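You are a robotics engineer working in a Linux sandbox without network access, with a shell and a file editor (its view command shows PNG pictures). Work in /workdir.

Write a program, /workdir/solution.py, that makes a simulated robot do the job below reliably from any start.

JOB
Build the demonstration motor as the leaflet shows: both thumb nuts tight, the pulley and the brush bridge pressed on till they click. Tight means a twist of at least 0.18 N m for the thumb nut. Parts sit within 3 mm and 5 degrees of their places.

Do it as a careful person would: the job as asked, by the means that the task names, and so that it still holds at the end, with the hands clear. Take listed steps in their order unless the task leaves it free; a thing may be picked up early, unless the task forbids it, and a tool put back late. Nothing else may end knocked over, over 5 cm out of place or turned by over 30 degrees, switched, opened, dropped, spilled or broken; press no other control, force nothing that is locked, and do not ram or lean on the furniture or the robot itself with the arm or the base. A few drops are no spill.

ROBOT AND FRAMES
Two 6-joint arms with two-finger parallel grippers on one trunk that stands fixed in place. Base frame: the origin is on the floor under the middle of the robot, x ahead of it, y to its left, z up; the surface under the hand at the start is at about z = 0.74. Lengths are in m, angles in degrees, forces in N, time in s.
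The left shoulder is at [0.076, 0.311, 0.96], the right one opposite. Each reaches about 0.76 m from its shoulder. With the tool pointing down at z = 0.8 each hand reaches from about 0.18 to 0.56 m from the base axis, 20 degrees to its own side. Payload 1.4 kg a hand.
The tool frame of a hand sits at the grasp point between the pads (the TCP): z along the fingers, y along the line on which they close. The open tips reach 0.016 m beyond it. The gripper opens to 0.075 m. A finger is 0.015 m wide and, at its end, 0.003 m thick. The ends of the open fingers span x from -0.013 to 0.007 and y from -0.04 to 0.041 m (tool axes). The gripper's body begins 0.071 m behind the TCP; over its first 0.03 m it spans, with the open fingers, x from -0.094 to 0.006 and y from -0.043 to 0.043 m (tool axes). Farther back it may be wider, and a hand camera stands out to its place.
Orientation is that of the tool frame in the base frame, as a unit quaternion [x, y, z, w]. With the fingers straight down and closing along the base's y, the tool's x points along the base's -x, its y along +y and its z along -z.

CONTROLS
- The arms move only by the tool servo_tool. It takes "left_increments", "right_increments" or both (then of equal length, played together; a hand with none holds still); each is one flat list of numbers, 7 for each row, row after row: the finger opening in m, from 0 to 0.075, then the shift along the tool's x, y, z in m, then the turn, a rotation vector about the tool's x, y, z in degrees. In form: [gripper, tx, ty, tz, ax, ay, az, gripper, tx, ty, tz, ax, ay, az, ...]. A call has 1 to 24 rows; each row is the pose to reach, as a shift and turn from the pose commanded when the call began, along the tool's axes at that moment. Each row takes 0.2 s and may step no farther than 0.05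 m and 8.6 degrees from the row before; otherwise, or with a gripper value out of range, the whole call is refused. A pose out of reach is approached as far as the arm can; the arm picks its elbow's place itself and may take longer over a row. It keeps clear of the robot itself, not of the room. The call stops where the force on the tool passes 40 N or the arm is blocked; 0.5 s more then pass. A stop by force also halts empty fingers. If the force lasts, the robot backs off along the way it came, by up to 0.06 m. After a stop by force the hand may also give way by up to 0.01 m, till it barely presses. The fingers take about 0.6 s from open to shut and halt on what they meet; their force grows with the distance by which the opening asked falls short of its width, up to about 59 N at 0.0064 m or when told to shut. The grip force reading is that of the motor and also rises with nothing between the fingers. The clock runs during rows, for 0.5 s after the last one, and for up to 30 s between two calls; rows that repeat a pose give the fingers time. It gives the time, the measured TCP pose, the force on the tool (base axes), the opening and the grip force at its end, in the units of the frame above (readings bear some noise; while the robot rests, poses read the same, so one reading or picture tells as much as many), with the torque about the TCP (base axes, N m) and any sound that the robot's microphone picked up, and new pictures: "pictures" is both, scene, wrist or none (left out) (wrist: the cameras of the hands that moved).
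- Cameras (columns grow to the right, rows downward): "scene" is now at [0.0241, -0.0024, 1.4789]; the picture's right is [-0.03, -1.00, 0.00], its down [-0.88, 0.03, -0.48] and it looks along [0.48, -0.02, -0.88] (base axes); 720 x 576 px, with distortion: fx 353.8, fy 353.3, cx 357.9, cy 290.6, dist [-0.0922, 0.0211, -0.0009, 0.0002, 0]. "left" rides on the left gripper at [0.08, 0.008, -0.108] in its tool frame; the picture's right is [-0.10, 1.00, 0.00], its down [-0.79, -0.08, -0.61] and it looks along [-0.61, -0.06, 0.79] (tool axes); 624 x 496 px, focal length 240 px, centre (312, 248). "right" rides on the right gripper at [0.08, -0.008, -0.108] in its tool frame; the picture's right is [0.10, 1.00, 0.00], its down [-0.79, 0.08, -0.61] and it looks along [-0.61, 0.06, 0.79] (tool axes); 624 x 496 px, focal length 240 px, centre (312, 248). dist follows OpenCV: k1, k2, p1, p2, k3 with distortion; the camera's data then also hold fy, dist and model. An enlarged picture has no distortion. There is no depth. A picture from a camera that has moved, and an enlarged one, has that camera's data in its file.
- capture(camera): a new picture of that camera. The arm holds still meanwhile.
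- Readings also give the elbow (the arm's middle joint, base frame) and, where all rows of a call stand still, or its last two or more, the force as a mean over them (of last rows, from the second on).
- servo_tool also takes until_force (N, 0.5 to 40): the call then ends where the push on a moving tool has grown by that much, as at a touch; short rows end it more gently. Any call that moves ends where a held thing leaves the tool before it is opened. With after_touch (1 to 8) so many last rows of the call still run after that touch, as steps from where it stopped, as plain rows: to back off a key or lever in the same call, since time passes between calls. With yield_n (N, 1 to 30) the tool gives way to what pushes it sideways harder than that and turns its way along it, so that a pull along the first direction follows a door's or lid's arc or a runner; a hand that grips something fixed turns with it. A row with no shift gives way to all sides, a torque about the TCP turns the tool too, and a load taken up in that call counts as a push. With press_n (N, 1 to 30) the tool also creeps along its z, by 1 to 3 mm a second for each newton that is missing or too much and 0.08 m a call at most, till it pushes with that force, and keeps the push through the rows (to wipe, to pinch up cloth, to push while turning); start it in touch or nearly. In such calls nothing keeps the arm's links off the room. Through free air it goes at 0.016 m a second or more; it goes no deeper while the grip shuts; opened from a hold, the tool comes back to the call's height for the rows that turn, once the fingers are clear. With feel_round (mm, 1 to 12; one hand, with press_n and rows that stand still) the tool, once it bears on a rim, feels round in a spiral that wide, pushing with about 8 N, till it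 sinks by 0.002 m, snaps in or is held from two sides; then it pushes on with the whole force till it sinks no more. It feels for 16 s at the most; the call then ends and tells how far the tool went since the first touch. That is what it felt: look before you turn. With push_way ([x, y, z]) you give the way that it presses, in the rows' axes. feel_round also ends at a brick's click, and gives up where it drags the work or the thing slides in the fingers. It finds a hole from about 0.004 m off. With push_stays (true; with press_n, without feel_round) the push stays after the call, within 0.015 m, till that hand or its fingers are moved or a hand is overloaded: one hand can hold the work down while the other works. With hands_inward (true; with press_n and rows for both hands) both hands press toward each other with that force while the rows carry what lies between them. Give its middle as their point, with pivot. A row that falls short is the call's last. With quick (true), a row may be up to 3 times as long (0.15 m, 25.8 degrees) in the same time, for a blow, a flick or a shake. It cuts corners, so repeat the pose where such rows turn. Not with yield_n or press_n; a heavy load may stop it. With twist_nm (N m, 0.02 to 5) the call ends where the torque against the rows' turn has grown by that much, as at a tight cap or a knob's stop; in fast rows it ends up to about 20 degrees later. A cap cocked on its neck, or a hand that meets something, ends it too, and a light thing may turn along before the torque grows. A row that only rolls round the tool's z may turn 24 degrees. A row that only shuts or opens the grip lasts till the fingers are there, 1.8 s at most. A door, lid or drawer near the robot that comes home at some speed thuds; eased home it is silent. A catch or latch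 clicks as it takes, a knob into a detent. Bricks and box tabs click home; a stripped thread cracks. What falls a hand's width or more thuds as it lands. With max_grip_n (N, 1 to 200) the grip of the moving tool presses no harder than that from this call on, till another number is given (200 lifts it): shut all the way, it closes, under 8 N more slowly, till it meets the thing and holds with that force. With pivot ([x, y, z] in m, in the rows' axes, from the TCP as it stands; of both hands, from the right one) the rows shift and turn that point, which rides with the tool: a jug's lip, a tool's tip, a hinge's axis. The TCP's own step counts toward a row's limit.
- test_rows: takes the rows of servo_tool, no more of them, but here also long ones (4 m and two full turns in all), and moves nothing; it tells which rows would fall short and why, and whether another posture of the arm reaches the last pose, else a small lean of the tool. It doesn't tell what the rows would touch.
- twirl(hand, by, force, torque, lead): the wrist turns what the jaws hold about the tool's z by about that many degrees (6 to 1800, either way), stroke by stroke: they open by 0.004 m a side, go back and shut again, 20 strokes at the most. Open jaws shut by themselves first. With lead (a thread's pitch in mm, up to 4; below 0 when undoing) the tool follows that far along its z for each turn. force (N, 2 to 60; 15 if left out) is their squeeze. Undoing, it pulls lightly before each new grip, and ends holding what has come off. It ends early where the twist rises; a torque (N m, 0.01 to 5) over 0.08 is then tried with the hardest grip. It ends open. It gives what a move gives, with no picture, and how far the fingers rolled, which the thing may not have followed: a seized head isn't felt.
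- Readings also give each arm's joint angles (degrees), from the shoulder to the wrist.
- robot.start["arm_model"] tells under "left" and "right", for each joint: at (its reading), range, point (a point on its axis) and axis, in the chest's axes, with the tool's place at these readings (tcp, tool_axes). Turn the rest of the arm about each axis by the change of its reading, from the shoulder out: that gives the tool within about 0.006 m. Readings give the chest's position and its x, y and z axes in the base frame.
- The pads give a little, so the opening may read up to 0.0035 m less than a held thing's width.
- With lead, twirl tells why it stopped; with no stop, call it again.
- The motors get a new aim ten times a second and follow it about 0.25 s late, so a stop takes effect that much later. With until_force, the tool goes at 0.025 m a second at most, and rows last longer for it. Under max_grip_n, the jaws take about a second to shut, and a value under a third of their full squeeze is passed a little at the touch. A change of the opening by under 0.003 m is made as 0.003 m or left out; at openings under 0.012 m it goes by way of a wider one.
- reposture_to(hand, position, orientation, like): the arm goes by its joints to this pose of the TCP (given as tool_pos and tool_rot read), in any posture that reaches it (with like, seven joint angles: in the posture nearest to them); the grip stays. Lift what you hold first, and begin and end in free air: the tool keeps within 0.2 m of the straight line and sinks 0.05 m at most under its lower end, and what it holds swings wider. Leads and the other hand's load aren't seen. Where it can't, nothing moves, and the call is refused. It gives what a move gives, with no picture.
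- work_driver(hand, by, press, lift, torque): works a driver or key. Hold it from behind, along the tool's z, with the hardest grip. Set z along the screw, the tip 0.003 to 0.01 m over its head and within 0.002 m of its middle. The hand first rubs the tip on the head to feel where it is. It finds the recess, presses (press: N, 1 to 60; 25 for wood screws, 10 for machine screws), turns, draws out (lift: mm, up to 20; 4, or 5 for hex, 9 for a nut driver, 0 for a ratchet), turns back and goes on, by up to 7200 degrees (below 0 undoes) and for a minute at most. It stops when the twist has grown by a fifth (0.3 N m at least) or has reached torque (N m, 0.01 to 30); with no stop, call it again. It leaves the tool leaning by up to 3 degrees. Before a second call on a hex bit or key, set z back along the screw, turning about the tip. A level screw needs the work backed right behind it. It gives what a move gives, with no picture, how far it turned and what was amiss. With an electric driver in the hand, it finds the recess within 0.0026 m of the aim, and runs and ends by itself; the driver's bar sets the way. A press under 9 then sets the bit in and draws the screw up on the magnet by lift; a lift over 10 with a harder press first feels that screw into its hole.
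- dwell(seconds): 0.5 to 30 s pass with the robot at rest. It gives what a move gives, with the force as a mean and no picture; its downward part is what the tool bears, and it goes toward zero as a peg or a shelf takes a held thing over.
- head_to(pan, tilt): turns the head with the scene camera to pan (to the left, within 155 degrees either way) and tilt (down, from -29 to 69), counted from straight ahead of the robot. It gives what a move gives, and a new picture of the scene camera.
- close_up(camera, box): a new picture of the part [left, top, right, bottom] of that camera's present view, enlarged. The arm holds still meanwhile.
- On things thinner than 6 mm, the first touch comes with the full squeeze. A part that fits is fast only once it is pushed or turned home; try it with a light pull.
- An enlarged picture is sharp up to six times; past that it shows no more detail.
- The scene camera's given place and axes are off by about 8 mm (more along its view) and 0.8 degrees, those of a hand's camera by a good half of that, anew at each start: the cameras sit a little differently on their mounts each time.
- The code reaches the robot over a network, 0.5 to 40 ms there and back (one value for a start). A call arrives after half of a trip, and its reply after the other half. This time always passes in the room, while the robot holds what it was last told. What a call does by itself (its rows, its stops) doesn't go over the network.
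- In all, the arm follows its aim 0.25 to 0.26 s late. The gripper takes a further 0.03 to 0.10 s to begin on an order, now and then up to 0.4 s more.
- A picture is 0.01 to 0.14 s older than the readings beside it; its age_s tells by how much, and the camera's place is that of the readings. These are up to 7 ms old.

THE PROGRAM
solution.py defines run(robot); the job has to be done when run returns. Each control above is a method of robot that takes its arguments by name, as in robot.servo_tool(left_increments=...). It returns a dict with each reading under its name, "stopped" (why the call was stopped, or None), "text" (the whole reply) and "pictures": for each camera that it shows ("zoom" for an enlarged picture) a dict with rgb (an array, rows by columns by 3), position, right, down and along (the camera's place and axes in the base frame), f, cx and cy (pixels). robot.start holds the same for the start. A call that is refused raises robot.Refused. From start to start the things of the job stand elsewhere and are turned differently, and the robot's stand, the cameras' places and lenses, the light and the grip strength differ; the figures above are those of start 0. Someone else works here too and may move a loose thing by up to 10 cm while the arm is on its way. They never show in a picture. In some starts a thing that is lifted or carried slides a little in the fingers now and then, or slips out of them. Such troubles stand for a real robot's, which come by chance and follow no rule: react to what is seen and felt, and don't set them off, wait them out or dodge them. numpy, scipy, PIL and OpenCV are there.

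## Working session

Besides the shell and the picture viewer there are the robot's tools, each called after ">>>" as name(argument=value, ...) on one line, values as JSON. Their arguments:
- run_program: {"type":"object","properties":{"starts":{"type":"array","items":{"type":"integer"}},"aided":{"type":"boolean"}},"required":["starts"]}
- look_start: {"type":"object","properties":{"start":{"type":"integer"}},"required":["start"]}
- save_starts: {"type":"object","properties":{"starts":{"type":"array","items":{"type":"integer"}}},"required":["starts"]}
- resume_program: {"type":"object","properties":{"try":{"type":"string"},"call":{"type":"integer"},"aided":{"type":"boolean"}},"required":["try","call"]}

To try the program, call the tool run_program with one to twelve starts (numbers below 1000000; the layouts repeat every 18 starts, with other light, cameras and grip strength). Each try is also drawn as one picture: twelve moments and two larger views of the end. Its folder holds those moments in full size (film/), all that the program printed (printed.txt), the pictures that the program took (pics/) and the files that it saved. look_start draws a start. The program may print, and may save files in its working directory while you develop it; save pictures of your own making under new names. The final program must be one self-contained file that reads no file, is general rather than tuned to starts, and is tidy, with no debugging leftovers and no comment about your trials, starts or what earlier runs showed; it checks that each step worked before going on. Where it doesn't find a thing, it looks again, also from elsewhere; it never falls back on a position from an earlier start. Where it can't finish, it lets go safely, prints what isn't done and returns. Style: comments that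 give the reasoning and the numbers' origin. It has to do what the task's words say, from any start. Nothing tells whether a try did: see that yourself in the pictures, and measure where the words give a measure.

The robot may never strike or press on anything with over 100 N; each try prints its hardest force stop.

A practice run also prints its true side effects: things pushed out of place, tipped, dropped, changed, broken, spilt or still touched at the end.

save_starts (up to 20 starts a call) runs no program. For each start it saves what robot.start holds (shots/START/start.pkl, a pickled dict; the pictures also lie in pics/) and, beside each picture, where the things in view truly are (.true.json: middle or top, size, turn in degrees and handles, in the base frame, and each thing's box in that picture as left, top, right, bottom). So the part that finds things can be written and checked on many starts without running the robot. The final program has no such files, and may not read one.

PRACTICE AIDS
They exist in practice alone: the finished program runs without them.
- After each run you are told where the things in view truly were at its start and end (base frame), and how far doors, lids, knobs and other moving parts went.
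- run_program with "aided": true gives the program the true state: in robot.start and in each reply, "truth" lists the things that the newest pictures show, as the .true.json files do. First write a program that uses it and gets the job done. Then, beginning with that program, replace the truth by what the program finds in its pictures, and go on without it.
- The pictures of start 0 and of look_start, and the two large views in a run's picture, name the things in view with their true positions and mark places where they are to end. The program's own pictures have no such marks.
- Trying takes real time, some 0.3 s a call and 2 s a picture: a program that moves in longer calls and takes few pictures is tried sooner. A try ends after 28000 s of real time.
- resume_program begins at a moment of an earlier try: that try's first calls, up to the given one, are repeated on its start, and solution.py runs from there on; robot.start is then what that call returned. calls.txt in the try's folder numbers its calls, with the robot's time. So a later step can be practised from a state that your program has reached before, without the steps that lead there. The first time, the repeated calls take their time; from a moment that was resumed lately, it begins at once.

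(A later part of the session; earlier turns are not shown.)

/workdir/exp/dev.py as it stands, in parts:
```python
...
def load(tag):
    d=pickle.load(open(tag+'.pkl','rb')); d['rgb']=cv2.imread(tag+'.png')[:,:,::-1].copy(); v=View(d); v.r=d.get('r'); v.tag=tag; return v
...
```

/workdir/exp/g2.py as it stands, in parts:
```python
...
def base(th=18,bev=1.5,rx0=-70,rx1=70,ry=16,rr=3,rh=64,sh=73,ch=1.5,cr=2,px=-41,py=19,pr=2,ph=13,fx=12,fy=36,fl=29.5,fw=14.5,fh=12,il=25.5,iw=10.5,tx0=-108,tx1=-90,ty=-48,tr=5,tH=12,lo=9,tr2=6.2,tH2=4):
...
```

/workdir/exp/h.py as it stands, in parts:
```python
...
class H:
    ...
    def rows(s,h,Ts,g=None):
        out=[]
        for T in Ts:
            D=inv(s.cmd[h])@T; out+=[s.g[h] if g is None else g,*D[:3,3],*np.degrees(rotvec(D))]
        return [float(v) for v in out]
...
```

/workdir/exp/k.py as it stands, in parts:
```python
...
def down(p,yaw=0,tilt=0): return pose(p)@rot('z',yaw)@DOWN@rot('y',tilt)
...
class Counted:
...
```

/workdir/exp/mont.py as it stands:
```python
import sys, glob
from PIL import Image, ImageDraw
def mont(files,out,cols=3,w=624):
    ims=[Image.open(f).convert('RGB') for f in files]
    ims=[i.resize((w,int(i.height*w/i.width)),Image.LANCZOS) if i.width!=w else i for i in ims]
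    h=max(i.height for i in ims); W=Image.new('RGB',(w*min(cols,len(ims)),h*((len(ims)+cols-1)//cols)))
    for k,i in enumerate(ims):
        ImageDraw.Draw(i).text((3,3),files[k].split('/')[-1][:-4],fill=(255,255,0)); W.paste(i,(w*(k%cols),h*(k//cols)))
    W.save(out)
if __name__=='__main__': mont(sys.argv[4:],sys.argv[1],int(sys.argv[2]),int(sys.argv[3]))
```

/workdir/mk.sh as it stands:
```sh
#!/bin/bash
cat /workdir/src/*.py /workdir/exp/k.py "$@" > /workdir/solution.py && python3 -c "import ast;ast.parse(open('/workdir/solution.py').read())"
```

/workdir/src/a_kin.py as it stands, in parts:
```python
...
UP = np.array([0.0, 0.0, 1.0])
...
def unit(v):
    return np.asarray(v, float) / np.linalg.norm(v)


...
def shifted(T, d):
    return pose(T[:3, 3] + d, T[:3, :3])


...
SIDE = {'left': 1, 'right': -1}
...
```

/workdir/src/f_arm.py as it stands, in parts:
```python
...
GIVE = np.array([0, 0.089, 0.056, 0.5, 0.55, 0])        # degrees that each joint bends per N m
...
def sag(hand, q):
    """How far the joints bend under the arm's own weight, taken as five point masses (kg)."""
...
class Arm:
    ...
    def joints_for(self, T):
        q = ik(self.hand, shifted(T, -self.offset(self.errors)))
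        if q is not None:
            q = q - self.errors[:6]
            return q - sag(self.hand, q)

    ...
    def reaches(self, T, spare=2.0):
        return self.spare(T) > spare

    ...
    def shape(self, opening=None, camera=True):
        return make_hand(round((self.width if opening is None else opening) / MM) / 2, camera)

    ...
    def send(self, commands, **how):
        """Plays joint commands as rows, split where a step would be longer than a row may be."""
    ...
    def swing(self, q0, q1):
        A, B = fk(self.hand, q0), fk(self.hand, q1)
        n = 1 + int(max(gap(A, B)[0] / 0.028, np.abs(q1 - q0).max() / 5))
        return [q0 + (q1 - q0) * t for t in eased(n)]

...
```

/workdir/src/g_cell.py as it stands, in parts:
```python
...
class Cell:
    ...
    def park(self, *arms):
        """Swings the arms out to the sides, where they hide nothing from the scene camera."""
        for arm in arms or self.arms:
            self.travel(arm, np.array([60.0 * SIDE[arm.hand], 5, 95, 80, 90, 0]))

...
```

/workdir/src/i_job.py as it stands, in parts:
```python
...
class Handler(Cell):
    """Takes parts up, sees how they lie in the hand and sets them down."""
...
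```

```bash
cd /workdir && grep -v '^cal' runs/012_start0/log.txt | sed 's/  */ /g; s/\[ /[/g; s/ \]/]/g' | cut -c1-170
```

```text
CHECKPOINT cal call 47
drag 0 [-67.952 0. 0.] 0.0 758.0 0.0 [-0.17 -0.5 1.44]
drag 1 [-60.847 -0.221 -0.] 0.2 758.81 1.7 [8.5 0.6 -4.]
drag 2 [-54.923 -0.358 -0.] 0.7 758.22 2.1 [9.5 -0.9 -3.8]
drag 3 [-44.87 -1.229 -0.] 1.1 758.76 1.7 [7.3 -0.8 -4.2]
drag 4 [-39.523 -1.858 -0.] 1.1 758.46 2.3 [7.9 -2.1 -4.1]
drag 5 [-33.741 -1.902 -0.] 1.5 758.85 2.4 [7.3 -0.1 -3.8]
drag 6 [-27.939 -2.052 -0.] 1.5 758.82 2.3 [7.7 -0.2 -4.9]
drag 7 [-24.419 -2.108 -0.] 1.5 758.88 2.4 [6.9 -1.3 -4.7]
drag 8 [-19.752 -2.207 -0.] 1.5 758.95 2.4 [9. -0.1 -3.1]
drag 9 [-14.498 -2.075 -0.] 1.0 759.01 2.3 [7.9 -0.6 -3.8]
drag 10 [-14.194 -1.979 -0.] 1.0 759.01 2.3 [7.5 -0.3 -4.6]
drag 11 [-14.001 -1.964 -0.] 0.9 759.01 2.3 [7.4 -0.3 -5.1]
drag 12 [-13.697 -1.868 -0.] 0.9 758.92 2.3 [7.6 -0.8 -4.5]
drag 13 [-10.751 -1.963 -0.] 0.9 759.14 1.8 [6.6 -0.1 -4.7]
dragged 0.9069643294308352 [2.46 -0.82 -0.45 0.02 0.01 -0.29]
CHECKPOINT drag call 72
PLAN post at the commutator end left 2.67 0 0.052000000000000005 0.068 0.068 cpu 0.3
n001_sight post 0.89 [0.09 0.78 -0.41] [-3. -0.9 -3.1]
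pick left post lean 0 w 51.5/52.0 [0.7 -0.68 0.61 0.09 0.08 0.13]
lift [-0.2 0.3 -1.5] [0.14 0.53 0.71 -0.26 0.33 0.17] None
n002_held post 0.78 [-0.15 -0.17 -0.74 -0.09 -0.21 0.16]
n003_held post 0.79 [-0.18 0.01 2.61 0.04 -0.85 0.02]
n004_base 0.84 370 [-0.72 -2.31 1.45 -0.07 0.6 -0.51]
line post 8.5 [0.52 -3.92 84.57 -0.69 -0.13 0.61]
left 1.3
n005_held post 0.78 [-0.07 0.01 0.13 -0.03 0.06 -0.02]
n006_base 0.86 345 [-0.22 -2.47 1.34 -0.17 0.54 -0.49]
line post 2.2 [1. 0.17 78.83 -0.26 0.14 0.13]
left 2.5
n007_held post 0.79 [-0. -0.01 0.01 -0.01 -0.01 0.01]
n008_base 0.86 334 [-0.1 -2.56 1.49 -0.18 0.71 -0.48]
line post 2.5 [0.41 1.04 76.47 0.02 0.59 -0.14]
left 1.1
n009_held post 0.77 [0.03 0.01 -0.02 0.02 -0.02 0.01]
n010_base 0.85 338 [1.4 -1.8 1.43 -0.18 0.59 -0.27]
line post 3.4 [1.48 0.56 76.31 -0.15 0.26 -0.46]
left 1.4
in 67 [0.4 -0.2 69.] [-0.2 -0.2 0.1] F [-0.2 0. 0.5] [0.04, 0.0, 0.02] 0.0515 None []
in 55 [0.2 -0.3 61.9] [0. -0.2 0.1] F [0.1 -1.3 6.4] [0.1, 0.14, 0.02] 0.0515 None []
in 43 [0. -0.2 61.5] [-0.4 -0.4 0.1] F [-0.8 -1.3 11.2] [0.14, 0.26, 0.0] 0.0515 None []
in 31 [-0.4 -0.4 60.9] [-0.6 -0.8 -0.] F [-2.3 -1. 16.] [0.2, 0.3, 0.07] 0.0515 None []
in 19 [-0.9 -0.1 60.3] [-1. -1.2 -0.] F [-4.2 1.2 19.4] [0.33, 0.37, 0.07] 0.0515 None []
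in 7 [-1.2 -0.5 -0.9] [0.3 -0.4 -0.4] F [-0.4 -0.5 1.3] [-0.05, -0.03, -0.01] 0.0515 None []
in -2 [-1.1 -0.7 -1.3] [0.2 -0.4 -0.2] F [-0.8 0.3 2.8] [0.01, 0.04, -0.03] 0.0515 None []
n011_held post 0.75 [-0.06 -0.05 0.07 -0.02 0.05 0.06]
CHECKPOINT 0 call 111
PLAN post at the pulley end left 2.47 -15 0.052000000000000005 0.068 0.068 cpu 0.1
n012_sight post 0.92 [-0.08 0.64 0.28] [-1.7 1.9 -4.7]
pick left post lean -15 w 51.5/52.0 [1.02 0.02 0.68 0.02 -0.07 0.03]
lift [-0.2 -0.2 -1.] [-0.08 0.88 0.93 -0.42 -0.2 -0.17] None
n013_held post 0.78 [-0.61 -0.15 0.1 0.16 -0.02 -0.03]
n014_held post 0.74 [-0.11 0.02 0.02 0.11 0.39 0.14]
n015_base 0.91 338 [-1.5 0.99 -0.6 0.35 0.31 -0.38]
line post 6.4 [-0.57 -0.3 93.48 -0.48 -0.03 0.13]
left 2.1
n016_held post 0.75 [0.02 -0.01 0.02 -0.04 -0.02 -0.11]
n017_base 0.89 346 [-0.97 1.13 0.02 0.39 0.31 -0.33]
line post 1.3 [0.44 -0.34 76.17 0.23 -0.05 -0.05]
in 67 [2.3 -2.7 71.6] [-0.3 -0.4 -0.2] F [1.3 -1.9 1.6] [-0.01, 0.02, 0.0] 0.0515 None []
in 55 [3.5 -0.9 70.9] [-0.5 -0.8 0.1] F [0.6 -1.2 8.5] [0.16, 0.08, 0.04] 0.0515 None []
in 43 [1.4 -3. 70.1] [-0.8 -1. -0.2] F [-0.9 -0.6 12.6] [0.28, 0.15, 0.01] 0.0515 None []
in 31 [2.7 -1.1 69.9] [-1.2 -1.6 -0.1] F [-1.8 1. 14.5] [0.33, 0.15, 0.05] 0.0515 None []
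in 19 [2.7 -1.2 69.4] [-1.3 -1.8 -0.1] F [-2.1 1.7 18.8] [0.38, 0.23, 0.06] 0.0515 None []
in 7 [1.7 -2.8 68.8] [-1.5 -2.1 -0.6] F [-4.1 2.5 22.1] [0.45, 0.28, 0.07] 0.0515 None []
in -2 [3.1 -1.6 68.6] [-1.8 -2.3 -0.4] F [-4.4 3.2 24.8] [0.53, 0.28, 0.12] 0.0515 None []
n018_held post 0.74 [-0.14 -0.02 0.15 0.03 0.2 0.01]
CHECKPOINT 1 call 140
PLAN armature right 2.29 -105 0.0444 0.0604 0.0604 cpu 0.3
n019_sight armature 0.90 [-0.77 -0.01 -0.24] [-1.4 -0.2 -1.4]
pick right armature lean -105 w 43.7/44.4 [0.43 -0.42 1.33 0.24 -0.14 0.08]
lift [-0.3 -0.2 -5.1] [-0.11 1.35 0.94 0.66 -0.43 -0.09] None
n020_held armature 0.84 [0.15 -0.03 -1.47 0.01 0.07 -0.11]
n021_held armature 0.82 [-0.16 0.01 0.29 -0.07 -0.08 -0.1]
n022_base 0.89 350 [0.24 0.87 0.53 0.47 -0.13 0.2]
line armature 16.5 [-39.74 -0.12 -6.06 0.26 1.38 -1.01]
left 1.9
n023_held armature 0.83 [0.19 -0.07 -0.38 0.03 0.09 0.11]
n024_base 0.85 359 [0.72 -0.89 1.08 0.43 -0.22 -0.11]
line armature 4.3 [-12.21 1.41 -1.51 -0.5 0.03 -0.01]
left 1.5
n025_held armature 0.83 [0.01 -0. 0.03 0.04 0.01 -0.]
n026_base 0.86 363 [0.67 -1.48 0.87 0.28 -0.26 -0.18]
line armature 1.5 [-13.03 0.36 0.08 0.18 -0.51 -0.27]
in -2 [-2.4 -0.8 5.5] [0.1 0.4 0.1] F [-0.2 1.2 1.4] [-0.06, 0.08, -0.01] 0.0433 None []
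n027_held armature 0.83 [0.27 -0.05 0.75 -0.05 1.06 -0.21]
CHECKPOINT 2 call 172
PLAN bar at the commutator end left 2.39 0 0.052000000000000005 0.068 0.068 cpu 0.1
n028_sight bar 0.91 [1.16 -0.87 0.17] [-2.5 0.2 -2.6]
pick left bar lean 0 w 51.5/52.0 [-0.9 1.15 0.4 -0.05 -0.13 -0.06]
lift [-0.9 -0.2 -0.4] [-0.25 0.84 0.75 -0.41 -0.45 -0.29] None
n029_held bar 0.85 [1.01 0.01 1.48 0.78 0.16 -0.06]
n030_held bar 0.83 [-0.1 -0.12 0.09 0.73 0.53 0.4]
n031_base 0.78 292 [-2.25 -1.96 0.79 0.12 0.51 -0.36]
line bar 9.0 [-2.07 2.91 37.06 -0.69 0.49 -0.16]
left 1.1
n032_held bar 0.86 [0.05 -0.01 0.03 0.3 0.35 0.2]
n033_base 0.80 262 [-2.23 -1.67 0.76 0.16 0.42 -0.44]
line bar 2.0 [-0.33 -0.7 23. -0.41 0.48 -0.02]
left 1.1
n034_held bar 0.85 [-0.05 -0.02 0.1 -0.03 0.03 0.07]
n035_base 0.81 257 [-2.29 -2.19 1.98 -0.19 0.41 -0.45]
line bar 1.7 [0.14 -0.15 19.56 0.28 0.35 -0.09]
in 13 [-0.5 0.4 12.5] [0.1 -0. 0.] F [0.6 -1.6 -0.5] [0.0, 0.01, -0.03] 0.0511 None []
in -2 [-0.2 -0.8 6.8] [-0.1 -0.1 -0.3] F [-0.3 0.2 5.1] [0.05, -0.05, 0.0] 0.0511 None []
n036_held bar 0.88 [-0.02 0.01 0.06 0.34 0.15 0.11]
CHECKPOINT 3 call 201
PLAN bar at the pulley end left 2.04 -15 0.052000000000000005 0.068 0.068 cpu 0.0
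n037_sight bar 0.95 [0.8 -0.01 0.37] [-3. 2.6 -4.5]
pick left bar lean -15 w 51.1/52.0 [-0.2 0.14 0.37 0.08 -0.06 0.05]
lift [0.4 0.5 -0.5] [-0.15 0.99 0.72 -0.45 -0.18 -0.15] None
n038_held bar 0.92 [0.73 -0.02 3.45 0.46 0.29 0.02]
n039_held bar 0.84 [0.06 -0.02 -0.12 -0.06 1.41 0.01]
n040_base 0.89 186 [-1.24 1.05 -0.44 0.33 0.25 -0.52]
line bar 5.9 [0.53 0.15 37.46 -0.36 0.85 0.5]
left 3.0
n041_held bar 0.83 [-0.07 0.02 0.12 -0.05 -0.36 0.04]
n042_base 0.88 172 [-1.56 1.25 -0.38 0.32 0.3 -0.54]
line bar 3.9 [1.01 -1.37 25.3 -0.26 -0.72 -0.29]
left 1.1
n043_held bar 0.83 [0.05 0.01 -0.09 -0.01 0.18 -0.05]
n044_base 0.88 166 [-1.72 0.83 0.25 0.3 0.27 -0.48]
line bar 0.9 [-0.11 0.12 22.36 0.27 -0.12 -0.24]
in 13 [2.5 -0.7 17.9] [-0.2 -0.5 0.3] F [1.2 -0.7 3.8] [0.1, 0.02, -0.01] 0.0511 None []
in -2 [1.3 -2. 17.4] [-0.5 -0.8 -0.2] F [0. -0.9 10.1] [0.18, 0.1, 0.05] 0.0511 None []
n045_held bar 0.83 [-0.03 -0.01 0.06 -0. -0.31 0.04]
CHECKPOINT 4 call 233
```

```bash
cd /workdir/runs/012_start0 && python3 ../../exp/mont.py /tmp/a.png 4 400 n001*.jpg n009*.jpg n010*.jpg after_0.png n016*.jpg n017*.jpg n018*.jpg after_1.png n025*.jpg n026*.jpg n034*.jpg n035*.jpg; grep '^in \|^line\|^PLAN' ../012_start4/log.txt | sed 's/  */ /g; s/\[ /[/g; s/ \]/]/g' | cut -c1-75
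```

```text
PLAN post at the commutator end left 2.57 -15 0.052000000000000005 0.068 0.
line post 8.5 [2.54 -1.1 94.05 -0.29 -0.38 0.18]
line post 1.3 [0.56 0.12 77.39 -0.04 0.27 -0.01]
in 67 [0.4 0.2 65.2] [-0.1 0.2 -0.] F [2.4 -3. 0.6] [0.02, -0.02, 0.04] 0.0
in 55 [0.2 0.6 56.] [-0.2 -0.2 -0.] F [0.8 -0.4 -0.7] [0.02, 0.0, -0.01] 0.
in 43 [-0.1 0.2 44.7] [-0.2 -0.2 -0.] F [0.7 0.2 -0.7] [0.02, 0.02, 0.01] 0
in 31 [-0.3 0. 32.2] [-0.2 -0.2 -0.] F [0.6 -0.3 -0.4] [0.0, 0.04, 0.01] 0.
in 19 [-0.4 -0.5 20.6] [-0.1 -0.1 -0.] F [1.8 1. -0.3] [0.0, 0.0, 0.01] 0.0
in 7 [-0.3 -0.3 8.5] [-0.2 -0.2 -0.] F [-0.5 0.1 0.6] [0.0, 0.02, 0.01] 0.0
in -2 [-0.5 -0.1 -1.3] [-0. -0.1 -0.] F [0.3 -1.2 2.5] [0.07, 0.03, 0.0] 0.
PLAN post at the pulley end left 2.67 0 0.052000000000000005 0.068 0.068 cp
line post 8.7 [3.38 0.55 91.04 -0.01 -0.46 0.21]
line post 1.6 [0.74 0.03 77.01 -0.05 -0.04 0.26]
in 67 [1.3 -0.7 68.5] [-0.1 -0. 0.2] F [-0.4 -0.4 0.4] [0.02, -0.01, 0.04] 
in 55 [0.9 -0.5 55.9] [-0.1 -0. 0.2] F [0.9 -0.5 -0.4] [0.04, -0.01, 0.01] 
in 43 [0.9 -0.7 43.7] [-0. 0.1 0.1] F [-0.7 1.1 0.2] [0.01, 0.02, 0.0] 0.05
in 31 [0.8 -0.8 31.3] [0.1 -0. 0.1] F [0.8 -0.3 0.] [0.01, 0.02, 0.0] 0.051
in 19 [0.6 -0.7 18.3] [-0.2 -0.1 0.] F [0.3 -0.8 1.1] [0.04, 0.0, 0.02] 0.0
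in 7 [0.2 -1.3 7.3] [-0.3 -0.2 -0.1] F [0.1 0.1 -0.6] [0.0, 0.01, 0.04] 0.0
in -2 [1.9 -0.7 -1.1] [-0.3 -0.2 0.] F [0.8 -0.8 3.2] [0.12, -0.02, -0.01] 
PLAN armature right 2.38 90 0.0444 0.0604 0.0604 cpu 0.1
line armature 11.5 [38.4 -2.35 -0.62 0.04 -0.63 0.95]
line armature 4.4 [9.22 -0.94 1.79 0. 0.58 -0.21]
line armature 2.6 [12.32 0.25 0.91 0. 0.18 -0.87]
line armature 2.6 [11.55 0.46 -0.36 -0.14 -0.18 -1.11]
in -2 [1.3 0.9 3.7] [0.1 -0.7 -0.] F [-2.1 -0.5 0.1] [-0.07, -0.29, -0.02] 
PLAN bar at the commutator end left 2.06 -15 0.052000000000000005 0.068 0.0
line bar 5.5 [0.66 -1.46 34.83 -0.38 0.23 -0.01]
line bar 1.6 [0.6 -0.05 23.05 -0.06 0.31 -0.38]
in 13 [0.1 -0.9 14.6] [0.1 -0.2 0.1] F [-0.8 -0.7 -0.5] [0.02, 0.0, 0.02] 0
in -2 [1.3 0.3 7.3] [0. -0.3 -0.1] F [0.2 0.1 6.1] [0.07, 0.09, 0.01] 0.051
PLAN bar at the pulley end left 2.39 0 0.052000000000000005 0.068 0.068 cpu
line bar 6.1 [-0.88 -0.64 37.97 -0.08 -0.56 0.15]
line bar 2.6 [-0.16 -1.21 23.76 -0.21 -0.08 -0.33]
line bar 1.9 [0.43 -0.78 23.91 -0.05 -0.09 -0.22]
in 13 [0.3 0.3 14.2] [0.2 0.1 0.1] F [0.3 1. -0.3] [0.05, 0.05, -0.01] 0.05
in -2 [-0.9 -0.4 1.3] [0.3 -0.1 0.] F [0.8 0.5 4.9] [-0.14, -0.02, 0.0] 0.0
```

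View /tmp/a.png

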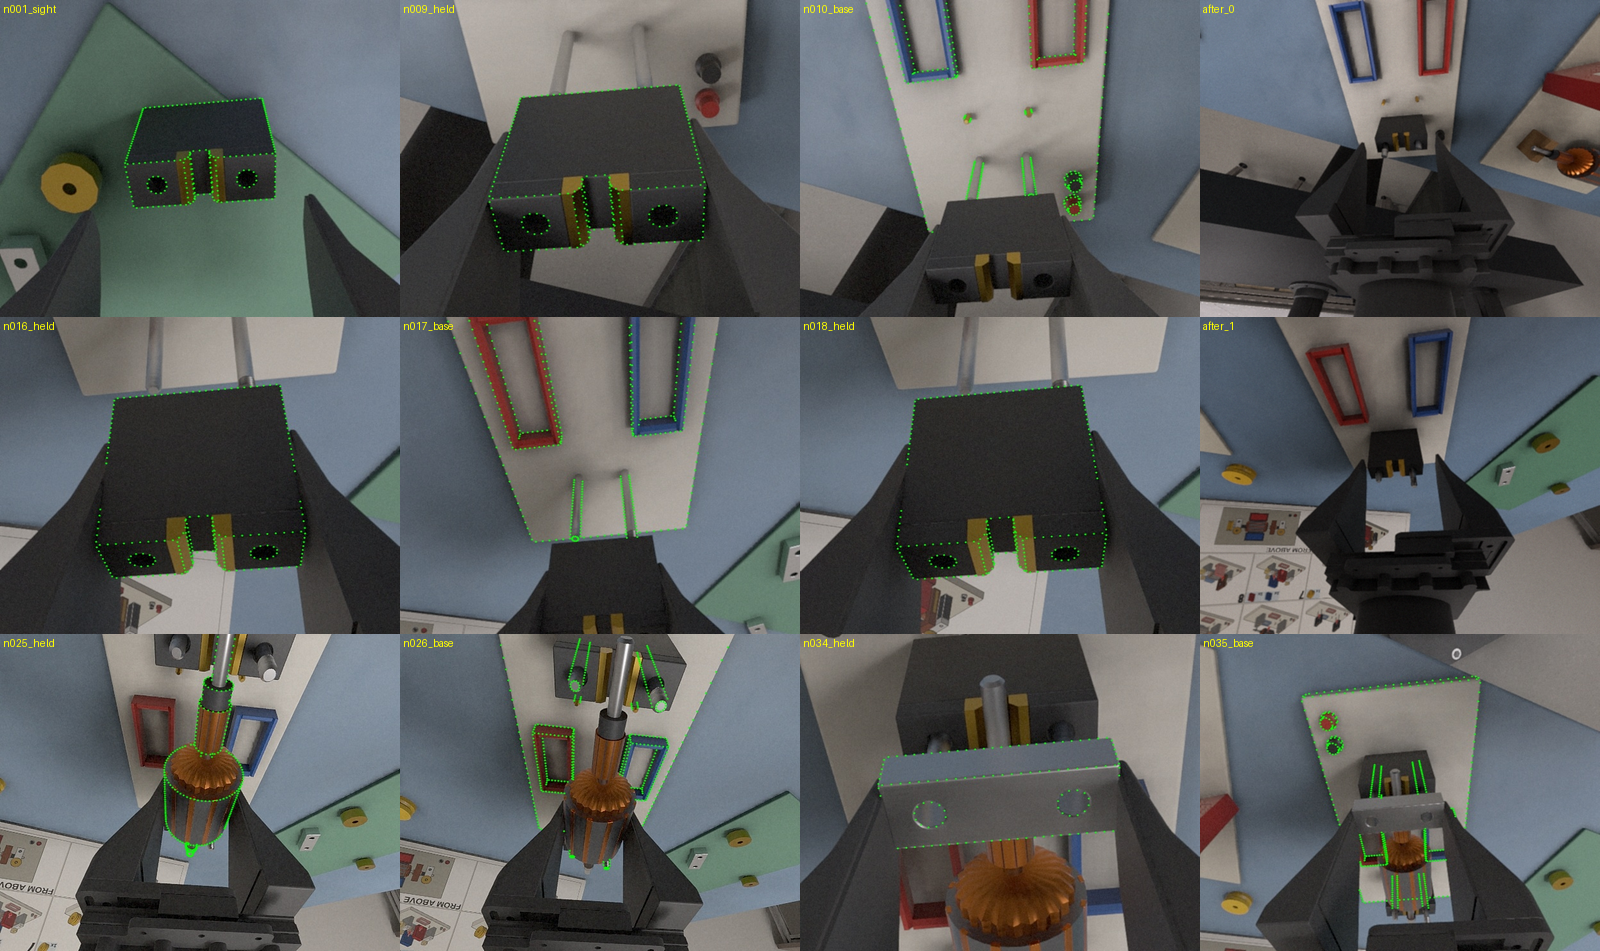

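```bash
cd /workdir && cat > exp/an12.py <<'E'
exec(open('/workdir/exp/dev.py').read())
np.set_printoptions(precision=2)
def grav(h,q):
    g=GIVE.copy(); GIVE[:]=1; t=sag(h,q); GIVE[:]=g; return t
for f in sys.argv[1:]:
    R=pickle.load(open(f,'rb'))
    for h in SIDE:
        rr=[r for r in R if r[0]==h and not r[6] and np.linalg.norm(r[4][:3])<2.2 and (h=='left' or not r[7])]
        tau=np.array([grav(h,r[3]) for r in rr]); lag=np.array([r[2]-r[3] for r in rr]); mv=np.array([r[3]-r[1] for r in rr]); n=np.array([r[5] for r in rr]); out=[]
        for j in range(6):
            ok=(np.abs(mv[:,j])>0.2)&(np.abs(mv[:,j])<15); s=np.sign(mv[ok,j]); A=np.c_[s,np.ones(ok.sum()),tau[ok,j]-tau[:,j].mean()][:,:3 if j in(1,2,3) else 2]
            x=least_squares(lambda x:A@x-lag[ok,j],np.zeros(A.shape[1]),loss='soft_l1',f_scale=0.1).x; e=lag[ok,j]-A@x
            out.append('q%d n%d %s mad %.2f'%(j+1,ok.sum(),x,1.48*np.median(np.abs(e))))
        print(f[5:17],h[0],' | '.join(out))
R=pickle.load(open(sys.argv[1],'rb'))
for r in [r for r in R if r[0]=='left'][22:50]: print(r[5],r[3].round(0),'mv',r[3]-r[1],'lag',r[2]-r[3],'F',r[4][:3])
E
python3 exp/an12.py runs/012_start0/rec.pkl runs/012_start4/rec.pkl | sed 's/  */ /g; s/\[ /[/g; s/ \]/]/g'
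```

```text
012_start0/r l q1 n10 [0.17 0.01] mad 0.04 | q2 n37 [0.74 0.06 -0.05] mad 0.37 | q3 n41 [0.28 -0.39 -0.08] mad 0.30 | q4 n42 [0.19 0.1 -0.21] mad 0.28 | q5 n27 [0.41 -0.06] mad 0.15 | q6 n16 [0.24 -0.04] mad 0.10
012_start0/r r q1 n5 [0.24 0.13] mad 0.05 | q2 n12 [0.51 0.12 0.05] mad 0.16 | q3 n12 [0.31 -0.18 -0.27] mad 0.09 | q4 n9 [0.4 0.02 -0.44] mad 0.03 | q5 n8 [0.5 0.11] mad 0.12 | q6 n7 [0.43 0.11] mad 0.17
012_start4/r l q1 n11 [0.3 -0.11] mad 0.15 | q2 n43 [0.71 0.06 0.01] mad 0.24 | q3 n48 [0.45 -0.4 0.02] mad 0.42 | q4 n51 [0.34 0.1 0.07] mad 0.32 | q5 n25 [0.28 0.01] mad 0.18 | q6 n15 [0.31 0.09] mad 0.08
012_start4/r r q1 n4 [-10.47 10.72] mad 0.11 | q2 n11 [0.52 0.05 0.02] mad 0.16 | q3 n12 [0.37 -0.4 -0.29] mad 0.40 | q4 n12 [0.43 -0.02 0.08] mad 0.43 | q5 n11 [0.31 -0.04] mad 0.10 | q6 n6 [0.22 -0.05] mad 0.16
3 [-63. 39. 78. 63. 88. 92.] mv [0.16 0.08 1.56 -2.08 0.59 0.07] lag [0.26 0.76 0.31 -0.53 0.25 0.45] F [-0.2 0. 0.5]
4 [-63. 40. 79. 62. 88. 92.] mv [-0.08 0.62 0.65 -1.07 -0.17 -0.09] lag [0.32 0.92 1.19 -1.75 0.42 0.47] F [0.1 -1.3 6.4]
5 [-63. 39. 80. 61. 88. 92.] mv [-0.02 -0.44 0.87 -0.89 0. -0.01] lag [0.33 2.24 1.69 -3.1 0.38 0.47] F [-0.8 -1.3 11.2]
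7 [-63. 39. 80. 60. 87. 92.] mv [-0.15 -0.37 0.81 -0.86 -0.25 -0.03] lag [0.47 3.57 2.11 -4.44 0.64 0.53] F [-2.3 -1. 16.]
8 [-63. 38. 82. 59. 87. 92.] mv [-0.08 -0.5 1.04 -1.03 -0.11 -0.07] lag [0.5 5.13 2.16 -5.55 0.74 0.52] F [-4.2 1.2 19.4]
10 [-63. 45. 85. 51. 87. 92.] mv [-0.03 6.58 3.46 -8.49 0.08 0.29] lag [0.49 -0.3 -0.35 0.84 0.69 0.22] F [-0.4 -0.5 1.3]
2 [-63. 45. 85. 51. 87. 92.] mv [0. 0.03 0.04 -0.18 0.03 -0.13] lag [0.52 0.75 -0.29 -0.53 0.83 0.35] F [-0.8 0.3 2.8]
1 [-63. 45. 85. 51. 87. 92.] mv [0.03 0.11 -0.22 0.25 0.08 0.03] lag [0.49 0.64 -0.07 -0.78 0.75 0.32] F [-0.8 0.3 1.4]
1 [-63. 45. 85. 50. 88. 92.] mv [0.07 -0.11 0.19 -0.53 0.11 0.08] lag [0.42 0.75 -0.26 -0.24 0.64 0.24] F [-0.6 1.1 0.]
5 [-63. 41. 82. 58. 88. 92.] mv [0.3 -3.66 -3.41 7.81 0.16 0.17] lag [0.12 -0.85 -0.68 0.37 0.48 0.07] F [0.8 0.5 -1.]
20 [-16. 51. 64. 51. 94. 21.] mv [46.79 9.61 -17.35 -7.27 6.54 -70.74] lag [0.23 0.84 -0.5 -0.27 0.46 -0.18] F [-1.9 -0.4 0.4]
4 [-16. 54. 68. 45. 94. 22.] mv [0.18 2.66 3.48 -5.78 0.14 0.17] lag [0.34 0.97 0.08 -0.09 0.56 0.2] F [-0.2 -0.7 0.4]
4 [-16. 55. 69. 42. 94. 22.] mv [0.14 1.51 1.58 -2.95 0.01 -0.] lag [0.25 1.23 -0.39 0.25 0.61 0.2] F [-0.2 -0.4 1.3]
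1 [-16. 55. 69. 42. 95. 22.] mv [0.08 0.24 -0.09 0.09 0.23 0.06] lag [0.17 1. -0.3 0.16 0.37 0.14] F [-2.7 -0.1 1.]
6 [-16. 52. 65. 51. 95. 22.] mv [0.09 -3.36 -3.93 8.46 0.17 -0.03] lag [0.08 -1.08 -1.04 0.36 0.19 0.17] F [-0.2 -0.2 -1.]
23 [-41. 48. 57. 69. 75. -65.] mv [-25.53 -4.11 -8.06 18.27 -20.11 -87.05] lag [-0.08 1.13 -0.93 0.18 -0.33 -0.28] F [-0.1 0.8 0.3]
2 [-41. 49. 59. 67. 75. -65.] mv [-0.02 1.09 1.66 -1.98 -0.12 0.02] lag [-0.05 1.06 -0.9 0.49 -0.47 -0.29] F [-2.6 1.9 -0.3]
2 [-41. 50. 58. 67. 74. -65.] mv [0.02 0.81 -0.55 0.31 -0.16 0.18] lag [-0.08 0.25 -0.35 -0.24 -0.31 0.27] F [-1.3 2.1 -1.1]
2 [-41. 50. 58. 67. 75. -65.] mv [-0.02 -0.17 0.14 -0.2 0.47 0.01] lag [-0.05 -0.88 -0.5 -0.05 0.2 0.26] F [1.4 -2.1 -0.5]
2 [-41. 49. 58. 67. 74. -65.] mv [0.05 -0.35 0.05 -0.24 -0.49 0.12] lag [-0.1 -0.8 -0.55 0.19 -0.44 0.14] F [-0.1 0.4 -0.9]
3 [-41. 49. 60. 65. 75. -65.] mv [-0.06 -0.15 1.34 -1.94 0.14 0.04] lag [-0.05 -0.69 0.38 -0.44 0.37 0.1] F [1.3 -1.9 1.6]
4 [-41. 49. 61. 64. 74. -65.] mv [0.21 -0.55 1.17 -1.03 -0.13 -0.09] lag [0.14 1.87 1.12 -1.79 0.5 -0.37] F [0.6 -1.2 8.5]
6 [-41. 48. 62. 63. 74. -65.] mv [-0.33 -0.42 0.95 -0.84 0.09 0.05] lag [-0.04 2.89 1.87 -3.25 0.36 -0.42] F [-0.9 -0.6 12.6]
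8 [-41. 47. 64. 62. 74. -65.] mv [0.24 -0.85 1.61 -1.46 -0.08 0.09] lag [0.2 4.44 1.76 -4. 0.44 -0.51] F [-1.8 1. 14.5]
10 [-41. 47. 64. 61. 74. -65.] mv [0.01 -0.25 0.56 -0.58 0.05 0.05] lag [0.18 5.5 2.53 -5.56 0.39 -0.57] F [-2.1 1.7 18.8]
12 [-41. 47. 65. 60. 74. -65.] mv [-0.27 -0.4 0.88 -0.96 -0.06 0.28] lag [-0.09 6.81 2.81 -6.66 0.49 -0.88] F [-4.1 2.5 22.1]
13 [-41. 46. 66. 60. 74. -65.] mv [0.24 -0.25 0.51 -0.55 0.06 0.02] lag [0.19 8. 3.17 -7.6 0.48 -0.89] F [-4.4 3.2 24.8]
1 [-41. 46. 65. 60. 74. -65.] mv [0.01 0.02 -0.04 0.01 0. 0.01] lag [0.18 7.98 3.2 -7.61 0.47 -0.89] F [-4. 3.2 25.2]
```

```bash
cd /workdir && cat > exp/e10.py <<'E'
def run(robot):
    c=Handler(Counted(robot)); c.world.base.T=None; c.park(); rng=np.random.default_rng(int(abs(robot.start['right_tool_pos'][0])*1e4)); out=[]
    arm=c.arms[1]; B=np.array([0.2,0.65,0.35,0.3,0.35,0.28]); bias0=np.array([0,0.05,-0.35,0.05,0,0])
    for trial in range(24):
        mode=trial%4
        while True:
            T=down((rng.uniform(0.28,0.46),rng.uniform(-0.12,0.08),0.90),rng.uniform(-50,130),rng.choice([0,-15]))
            if arm.reaches(T,8) and arm.reaches(shifted(T,(0,0,-0.03)),8): break
        arm.send(arm.swing(arm.q,arm.joints_for(T))); bias=bias0.copy(); way=np.zeros(6); rows=[]
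        for k in range(1,7):
            G=shifted(T,(0,0,-0.004*k)); q=arm.joints_for(G); q0=arm.q.copy(); d=q-q0
            if mode<2:
                n=(2,6)[mode]; mv=np.abs(d)>0.06; w=np.where(mv,np.sign(d),way); aim=np.where(mv,q+bias+w*B,arm.command); pre=np.where(mv,q0+bias+w*B*np.where(w==way,1,0.8),arm.command)
                arm.send([pre]*(mode>0)+[pre+(aim-pre)*(i+1)/n for i in range(n)]+[aim]); way=w; bias+=0.5*mv*np.clip(q-arm.q,-0.5,0.5)
            else:
                amp=(1.3,2.2)[mode-2]; n=8; ph=np.array([1,1,1,1,1,1])
                arm.send([q0+d*min(1,(i+1)/4)+bias+amp*B*ph*(-1)**i*min(1,(n-i)/5) for i in range(n)]+[q+bias]); bias+=0.5*np.clip(q-arm.q,-0.5,0.5)
            e=(arm.T-G)[:3,3]*1000; r=unit((G[:3,3]-(0.06,-0.3,0))*(1,1,0)); rows.append(np.r_[e@r,e@np.cross(UP,r),e[2],arm.q-q,arm.command-arm.q,arm.q-q0,q])
        out.append((mode,np.array(rows)))
    pickle.dump(out,open('o.pkl','wb'))
E
./mk.sh exp/e10.py
```

```text
(no output)
```

>>> run_program(starts=[0,1])

```text
start 0: the program ran to its end; ended at 367 s after 171 calls; force stops 0; side effects: none; picture: runs/013_start0/film.png
truly, at the start (base frame, m): motor base middle [0.413, -0.038, 0.785], turned 25.0 degrees; bearing post middle [0.325, 0.225, 0.773], turned 40.0 degrees; bearing bar middle [0.572, 0.262, 0.752], turned 141.0 degrees; bearing post middle [0.532, 0.169, 0.773], turned 141.0 degrees; bearing bar middle [0.453, 0.199, 0.752], turned -51.0 degrees; armature middle [0.327, -0.321, 0.776], turned 1.0 degrees; red magnet middle [0.403, -0.223, 0.781], turned -59.0 degrees; blue magnet middle [0.392, -0.351, 0.781], turned 8.0 degrees; thumb nut middle [0.457, 0.347, 0.753], turned 64.0 degrees; thumb nut middle [0.381, 0.19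, 0.753], turned -25.0 degrees; pulley middle [0.566, -0.208, 0.747], turned 11.0 degrees; brush bridge middle [0.528, -0.424, 0.752], turned -51.0 degrees; armature board middle [0.397, -0.32, 0.759], turned -89.0 degrees; bearing board middle [0.443, 0.26, 0.743], turned -93.0 degrees
truly, at the end (base frame, m): motor base middle [0.413, -0.038, 0.785], turned 25.0 degrees; bearing post middle [0.325, 0.225, 0.773], turned 40.0 degrees; bearing bar middle [0.572, 0.262, 0.752], turned 141.0 degrees; bearing post middle [0.532, 0.169, 0.773], turned 141.0 degrees; bearing bar middle [0.453, 0.199, 0.752], turned -51.0 degrees; red magnet middle [0.403, -0.223, 0.781], turned -59.0 degrees; thumb nut middle [0.457, 0.347, 0.753], turned 64.0 degrees; thumb nut middle [0.381, 0.19, 0.753], turned -25.0 degrees; pulley middle [0.566, -0.208, 0.747], turned 11.0 degrees; brush bridge middle [0.528, -0.424, 0.752], turned -51.0 degrees; bearing board middle [0.443, 0.26, 0.743], turned -93.0 degrees; armature board middle [0.397, -0.32, 0.759], turned -89.0 degrees; motor leaflet middle [0.759, -0.1, 0.873], turned -87.0 degrees

start 1: the program ran to its end; ended at 373 s after 172 calls; force stops 0; side effects: none; picture: runs/013_start1/film.png
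truly, at the start (base frame, m): motor base middle [0.511, -0.082, 0.785], turned 171.0 degrees; bearing post middle [0.34, 0.186, 0.767], turned -136.0 degrees; bearing bar middle [0.541, 0.046, 0.752], turned 80.0 degrees; bearing post middle [0.468, 0.277, 0.749], turned 105.0 degrees; bearing bar middle [0.572, 0.163, 0.752], turned 87.0 degrees; armature middle [0.41, -0.41, 0.776], turned 0.0 degrees; red magnet middle [0.358, -0.297, 0.781], turned 101.0 degrees; blue magnet middle [0.602, -0.42, 0.781], turned 148.0 degrees; thumb nut middle [0.6, 0.035, 0.75], turned 35.0 degrees; thumb nut middle [0.401, 0.132, 0.753], turned 76.0 degrees; pulley middle [0.342, -0.413, 0.752], turned -28.0 degrees; brush bridge middle [0.609, -0.538, 0.752], turned -82.0 degrees; bearing board middle [0.515, 0.142, 0.743], turned -88.0 degrees; armature board middle [0.48, -0.41, 0.759], turned -90.0 degrees
truly, at the end (base frame, m): motor base middle [0.511, -0.082, 0.785], turned 171.0 degrees; bearing post middle [0.34, 0.186, 0.767], turned -136.0 degrees; bearing bar middle [0.541, 0.046, 0.752], turned 80.0 degrees; bearing post middle [0.468, 0.277, 0.749], turned 105.0 degrees; bearing bar middle [0.572, 0.163, 0.752], turned 87.0 degrees; armature middle [0.41, -0.41, 0.776], turned 0.0 degrees; red magnet middle [0.358, -0.297, 0.781], turned 101.0 degrees; blue magnet middle [0.602, -0.42, 0.781], turned 148.0 degrees; thumb nut middle [0.6, 0.035, 0.75], turned 35.0 degrees; thumb nut middle [0.401, 0.132, 0.753], turned 76.0 degrees; pulley middle [0.342, -0.413, 0.752], turned -28.0 degrees; brush bridge middle [0.609, -0.538, 0.752], turned -82.0 degrees; bearing board middle [0.515, 0.142, 0.743], turned -88.0 degrees; armature board middle [0.48, -0.41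, 0.759], turned -90.0 degrees
```

```bash
cd /workdir && cat > exp/an13.py <<'E'
import pickle,glob,sys,numpy as np
np.set_printoptions(precision=2,suppress=True,linewidth=200)
O=sum((pickle.load(open(f,'rb')) for f in glob.glob(f'runs/{sys.argv[1]}_*/o.pkl')),[])
for m in sorted({o[0] for o in O}):
    A=np.array([o[1] for o in O if o[0]==m]); print('mode',m,'rad',np.sqrt((A[...,0]**2).mean(0)),'tan',np.sqrt((A[...,1]**2).mean(0)),'z',np.sqrt((A[...,2]**2).mean(0)),'joint',np.sqrt((A[:,2:,3:9]**2).mean((0,1))))
for o in [o for o in O if o[0]==1][:3]: print(o[1][:,:21])
E
python3 exp/an13.py 013 | sed 's/  */ /g; s/\[ /[/g; s/ \]/]/g'
```

```text
mode 0 rad [1.53 1.49 0.8 0.64 0.32 0.43] tan [0.66 0.47 0.69 0.52 0.64 0.53] z [1.5 1.76 1.11 1.01 1.09 0.65] joint [0.1 0.17 0.3 0.27 0.11 0.12]
mode 1 rad [1.41 1.37 1.05 0.96 0.47 0.73] tan [0.76 0.97 0.66 0.74 0.76 0.74] z [2.23 1.71 0.93 0.86 0.85 1.2] joint [0.1 0.16 0.31 0.32 0.1 0.14]
mode 2 rad [1.33 1.45 1.35 0.68 0.78 1.06] tan [1.09 0.75 0.46 0.5 0.3 0.5] z [2.13 1.32 1.4 1.15 1.55 1.07] joint [0.07 0.17 0.24 0.16 0.09 0.12]
mode 3 rad [1.16 1.52 1.12 1.14 0.96 0.67] tan [1.08 0.3 0.47 0.43 0.38 0.48] z [1.15 0.86 0.99 0.71 1.16 0.98] joint [0.07 0.16 0.25 0.19 0.08 0.12]
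[[-1.86 -0.59 -1. -0.05 0.15 0.02 0.35 0.11 0.1 0.25 0.55 -0.02 -0.6 -0.46 -0.38 0.27 0.72 0.12 -0.47 -0.16 -0.25]
 [0.21 0.1 -0.12 -0. 0.44 -0.61 0.59 -0.03 0.07 0.2 0.19 0.6 -1.01 -0.38 -0.4 0.04 0.52 -0. -0.62 -0.14 -0.03]
 [2.61 0.33 2.06 0.02 -0. -0.47 -0.04 -0.06 0.04 0.18 -0.89 0.71 -0.64 -0.34 -0.4 0.02 -0.2 0.75 -1.47 -0.04 -0.03]
 [2.56 -0.03 0.07 0.07 0.06 -0.08 -0.51 0.14 -0.18 0.13 0.35 0.55 -0.14 0.17 -0.19 0.05 0.31 0.98 -1.32 0.21 -0.21]
 [-0.35 -0.64 0.2 -0.15 -0.19 0.23 -0.15 -0.15 -0.18 -0.02 0.56 0.29 -0.26 -0.32 0.36 -0.22 0.02 0.88 -0.47 -0.29 0.]
 [0.37 0.33 1.19 0.05 -0.04 -0.22 0.21 -0. -0.08 0.25 0.52 0.62 -0.55 0.31 0.34 0.21 0.41 0.12 -0.48 0.14 0.1]]
[[0.24 0.69 -0.41 0.08 0.18 -0.19 0.09 -0.04 -0.04 0.12 0.52 -0.51 -0.34 0.39 -0.24 0.31 0.56 -0.5 -0.96 0.56 -0.51]
 [2.07 -1.43 2.47 -0.23 -0.01 -0.53 0.1 -0.13 -0.16 -0.01 0.54 0.62 -0.4 0.48 -0.12 -0.32 -0.02 0.32 -0.82 -0.09 -0.12]
 [0.83 0.81 -0.71 0.06 0.11 0. -0.28 -0.16 -0.19 0.21 0.5 0.34 -0.07 0.53 0.49 0.3 0.31 1.17 -1.2 -0.03 -0.03]
 [-0.14 -0.46 0.11 -0.03 -0.11 0.16 -0.13 0.12 0.16 -0.13 0.67 0.18 -0.08 0.33 0.23 -0.09 -0.03 0.78 -0.68 0.28 0.35]
 [-0.9 -0.45 -0.49 -0.14 0.22 -0.25 0.44 -0.18 0.01 -0.02 0.39 0.51 -0.59 -0.13 -0.26 -0.11 0.54 0.19 -0.24 -0.3 -0.15]
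 [0.21 0.41 1.9 0.04 0.04 -0.51 0.55 -0.04 -0.08 0.21 0.35 0.9 -0.92 0.52 -0.17 0.18 0.04 0.33 -0.7 0.14 -0.09]]
[[0.91 0.83 -0.93 0.07 0.51 -0.66 0.35 -0.09 0. -0.27 -1.11 0.66 -0.6 0.44 0.28 -0.23 -0.85 1.51 -1.09 0.4 0.46]
 [0.54 -0.02 -0.31 -0.03 0.03 0.03 -0.2 -0.07 -0.03 -0.21 -0.88 0.22 -0.23 0.46 0.31 -0.1 -0.39 1.45 -1.39 0.02 -0.03]
 [0.77 0.17 -0.42 -0. 0.09 -0.05 -0.17 -0.06 -0. -0.23 0.34 0.29 -0.16 0.49 0.28 0.02 0.17 0.64 -0.81 0. 0.03]
 [0.62 0.14 0.18 -0.01 0.04 -0.09 -0.07 -0.07 -0.01 -0.23 0.28 0.35 -0.17 0.53 0.29 -0. 0.06 0.67 -0.73 -0. -0.]
 [-0.15 -0.44 0.5 -0.02 -0.17 0.18 -0.11 0.11 0.12 -0.22 0.56 0.13 -0.09 0.38 0.16 -0.01 -0.07 0.96 -0.87 0.18 0.13]
 [-0.5 -0.44 1.79 -0.04 0.04 -0.49 0.67 0.06 0.11 -0.2 0.43 0.71 -0.82 -0.33 -0.39 -0.02 0.36 -0. -0.03 -0.05 -0.01]]
```

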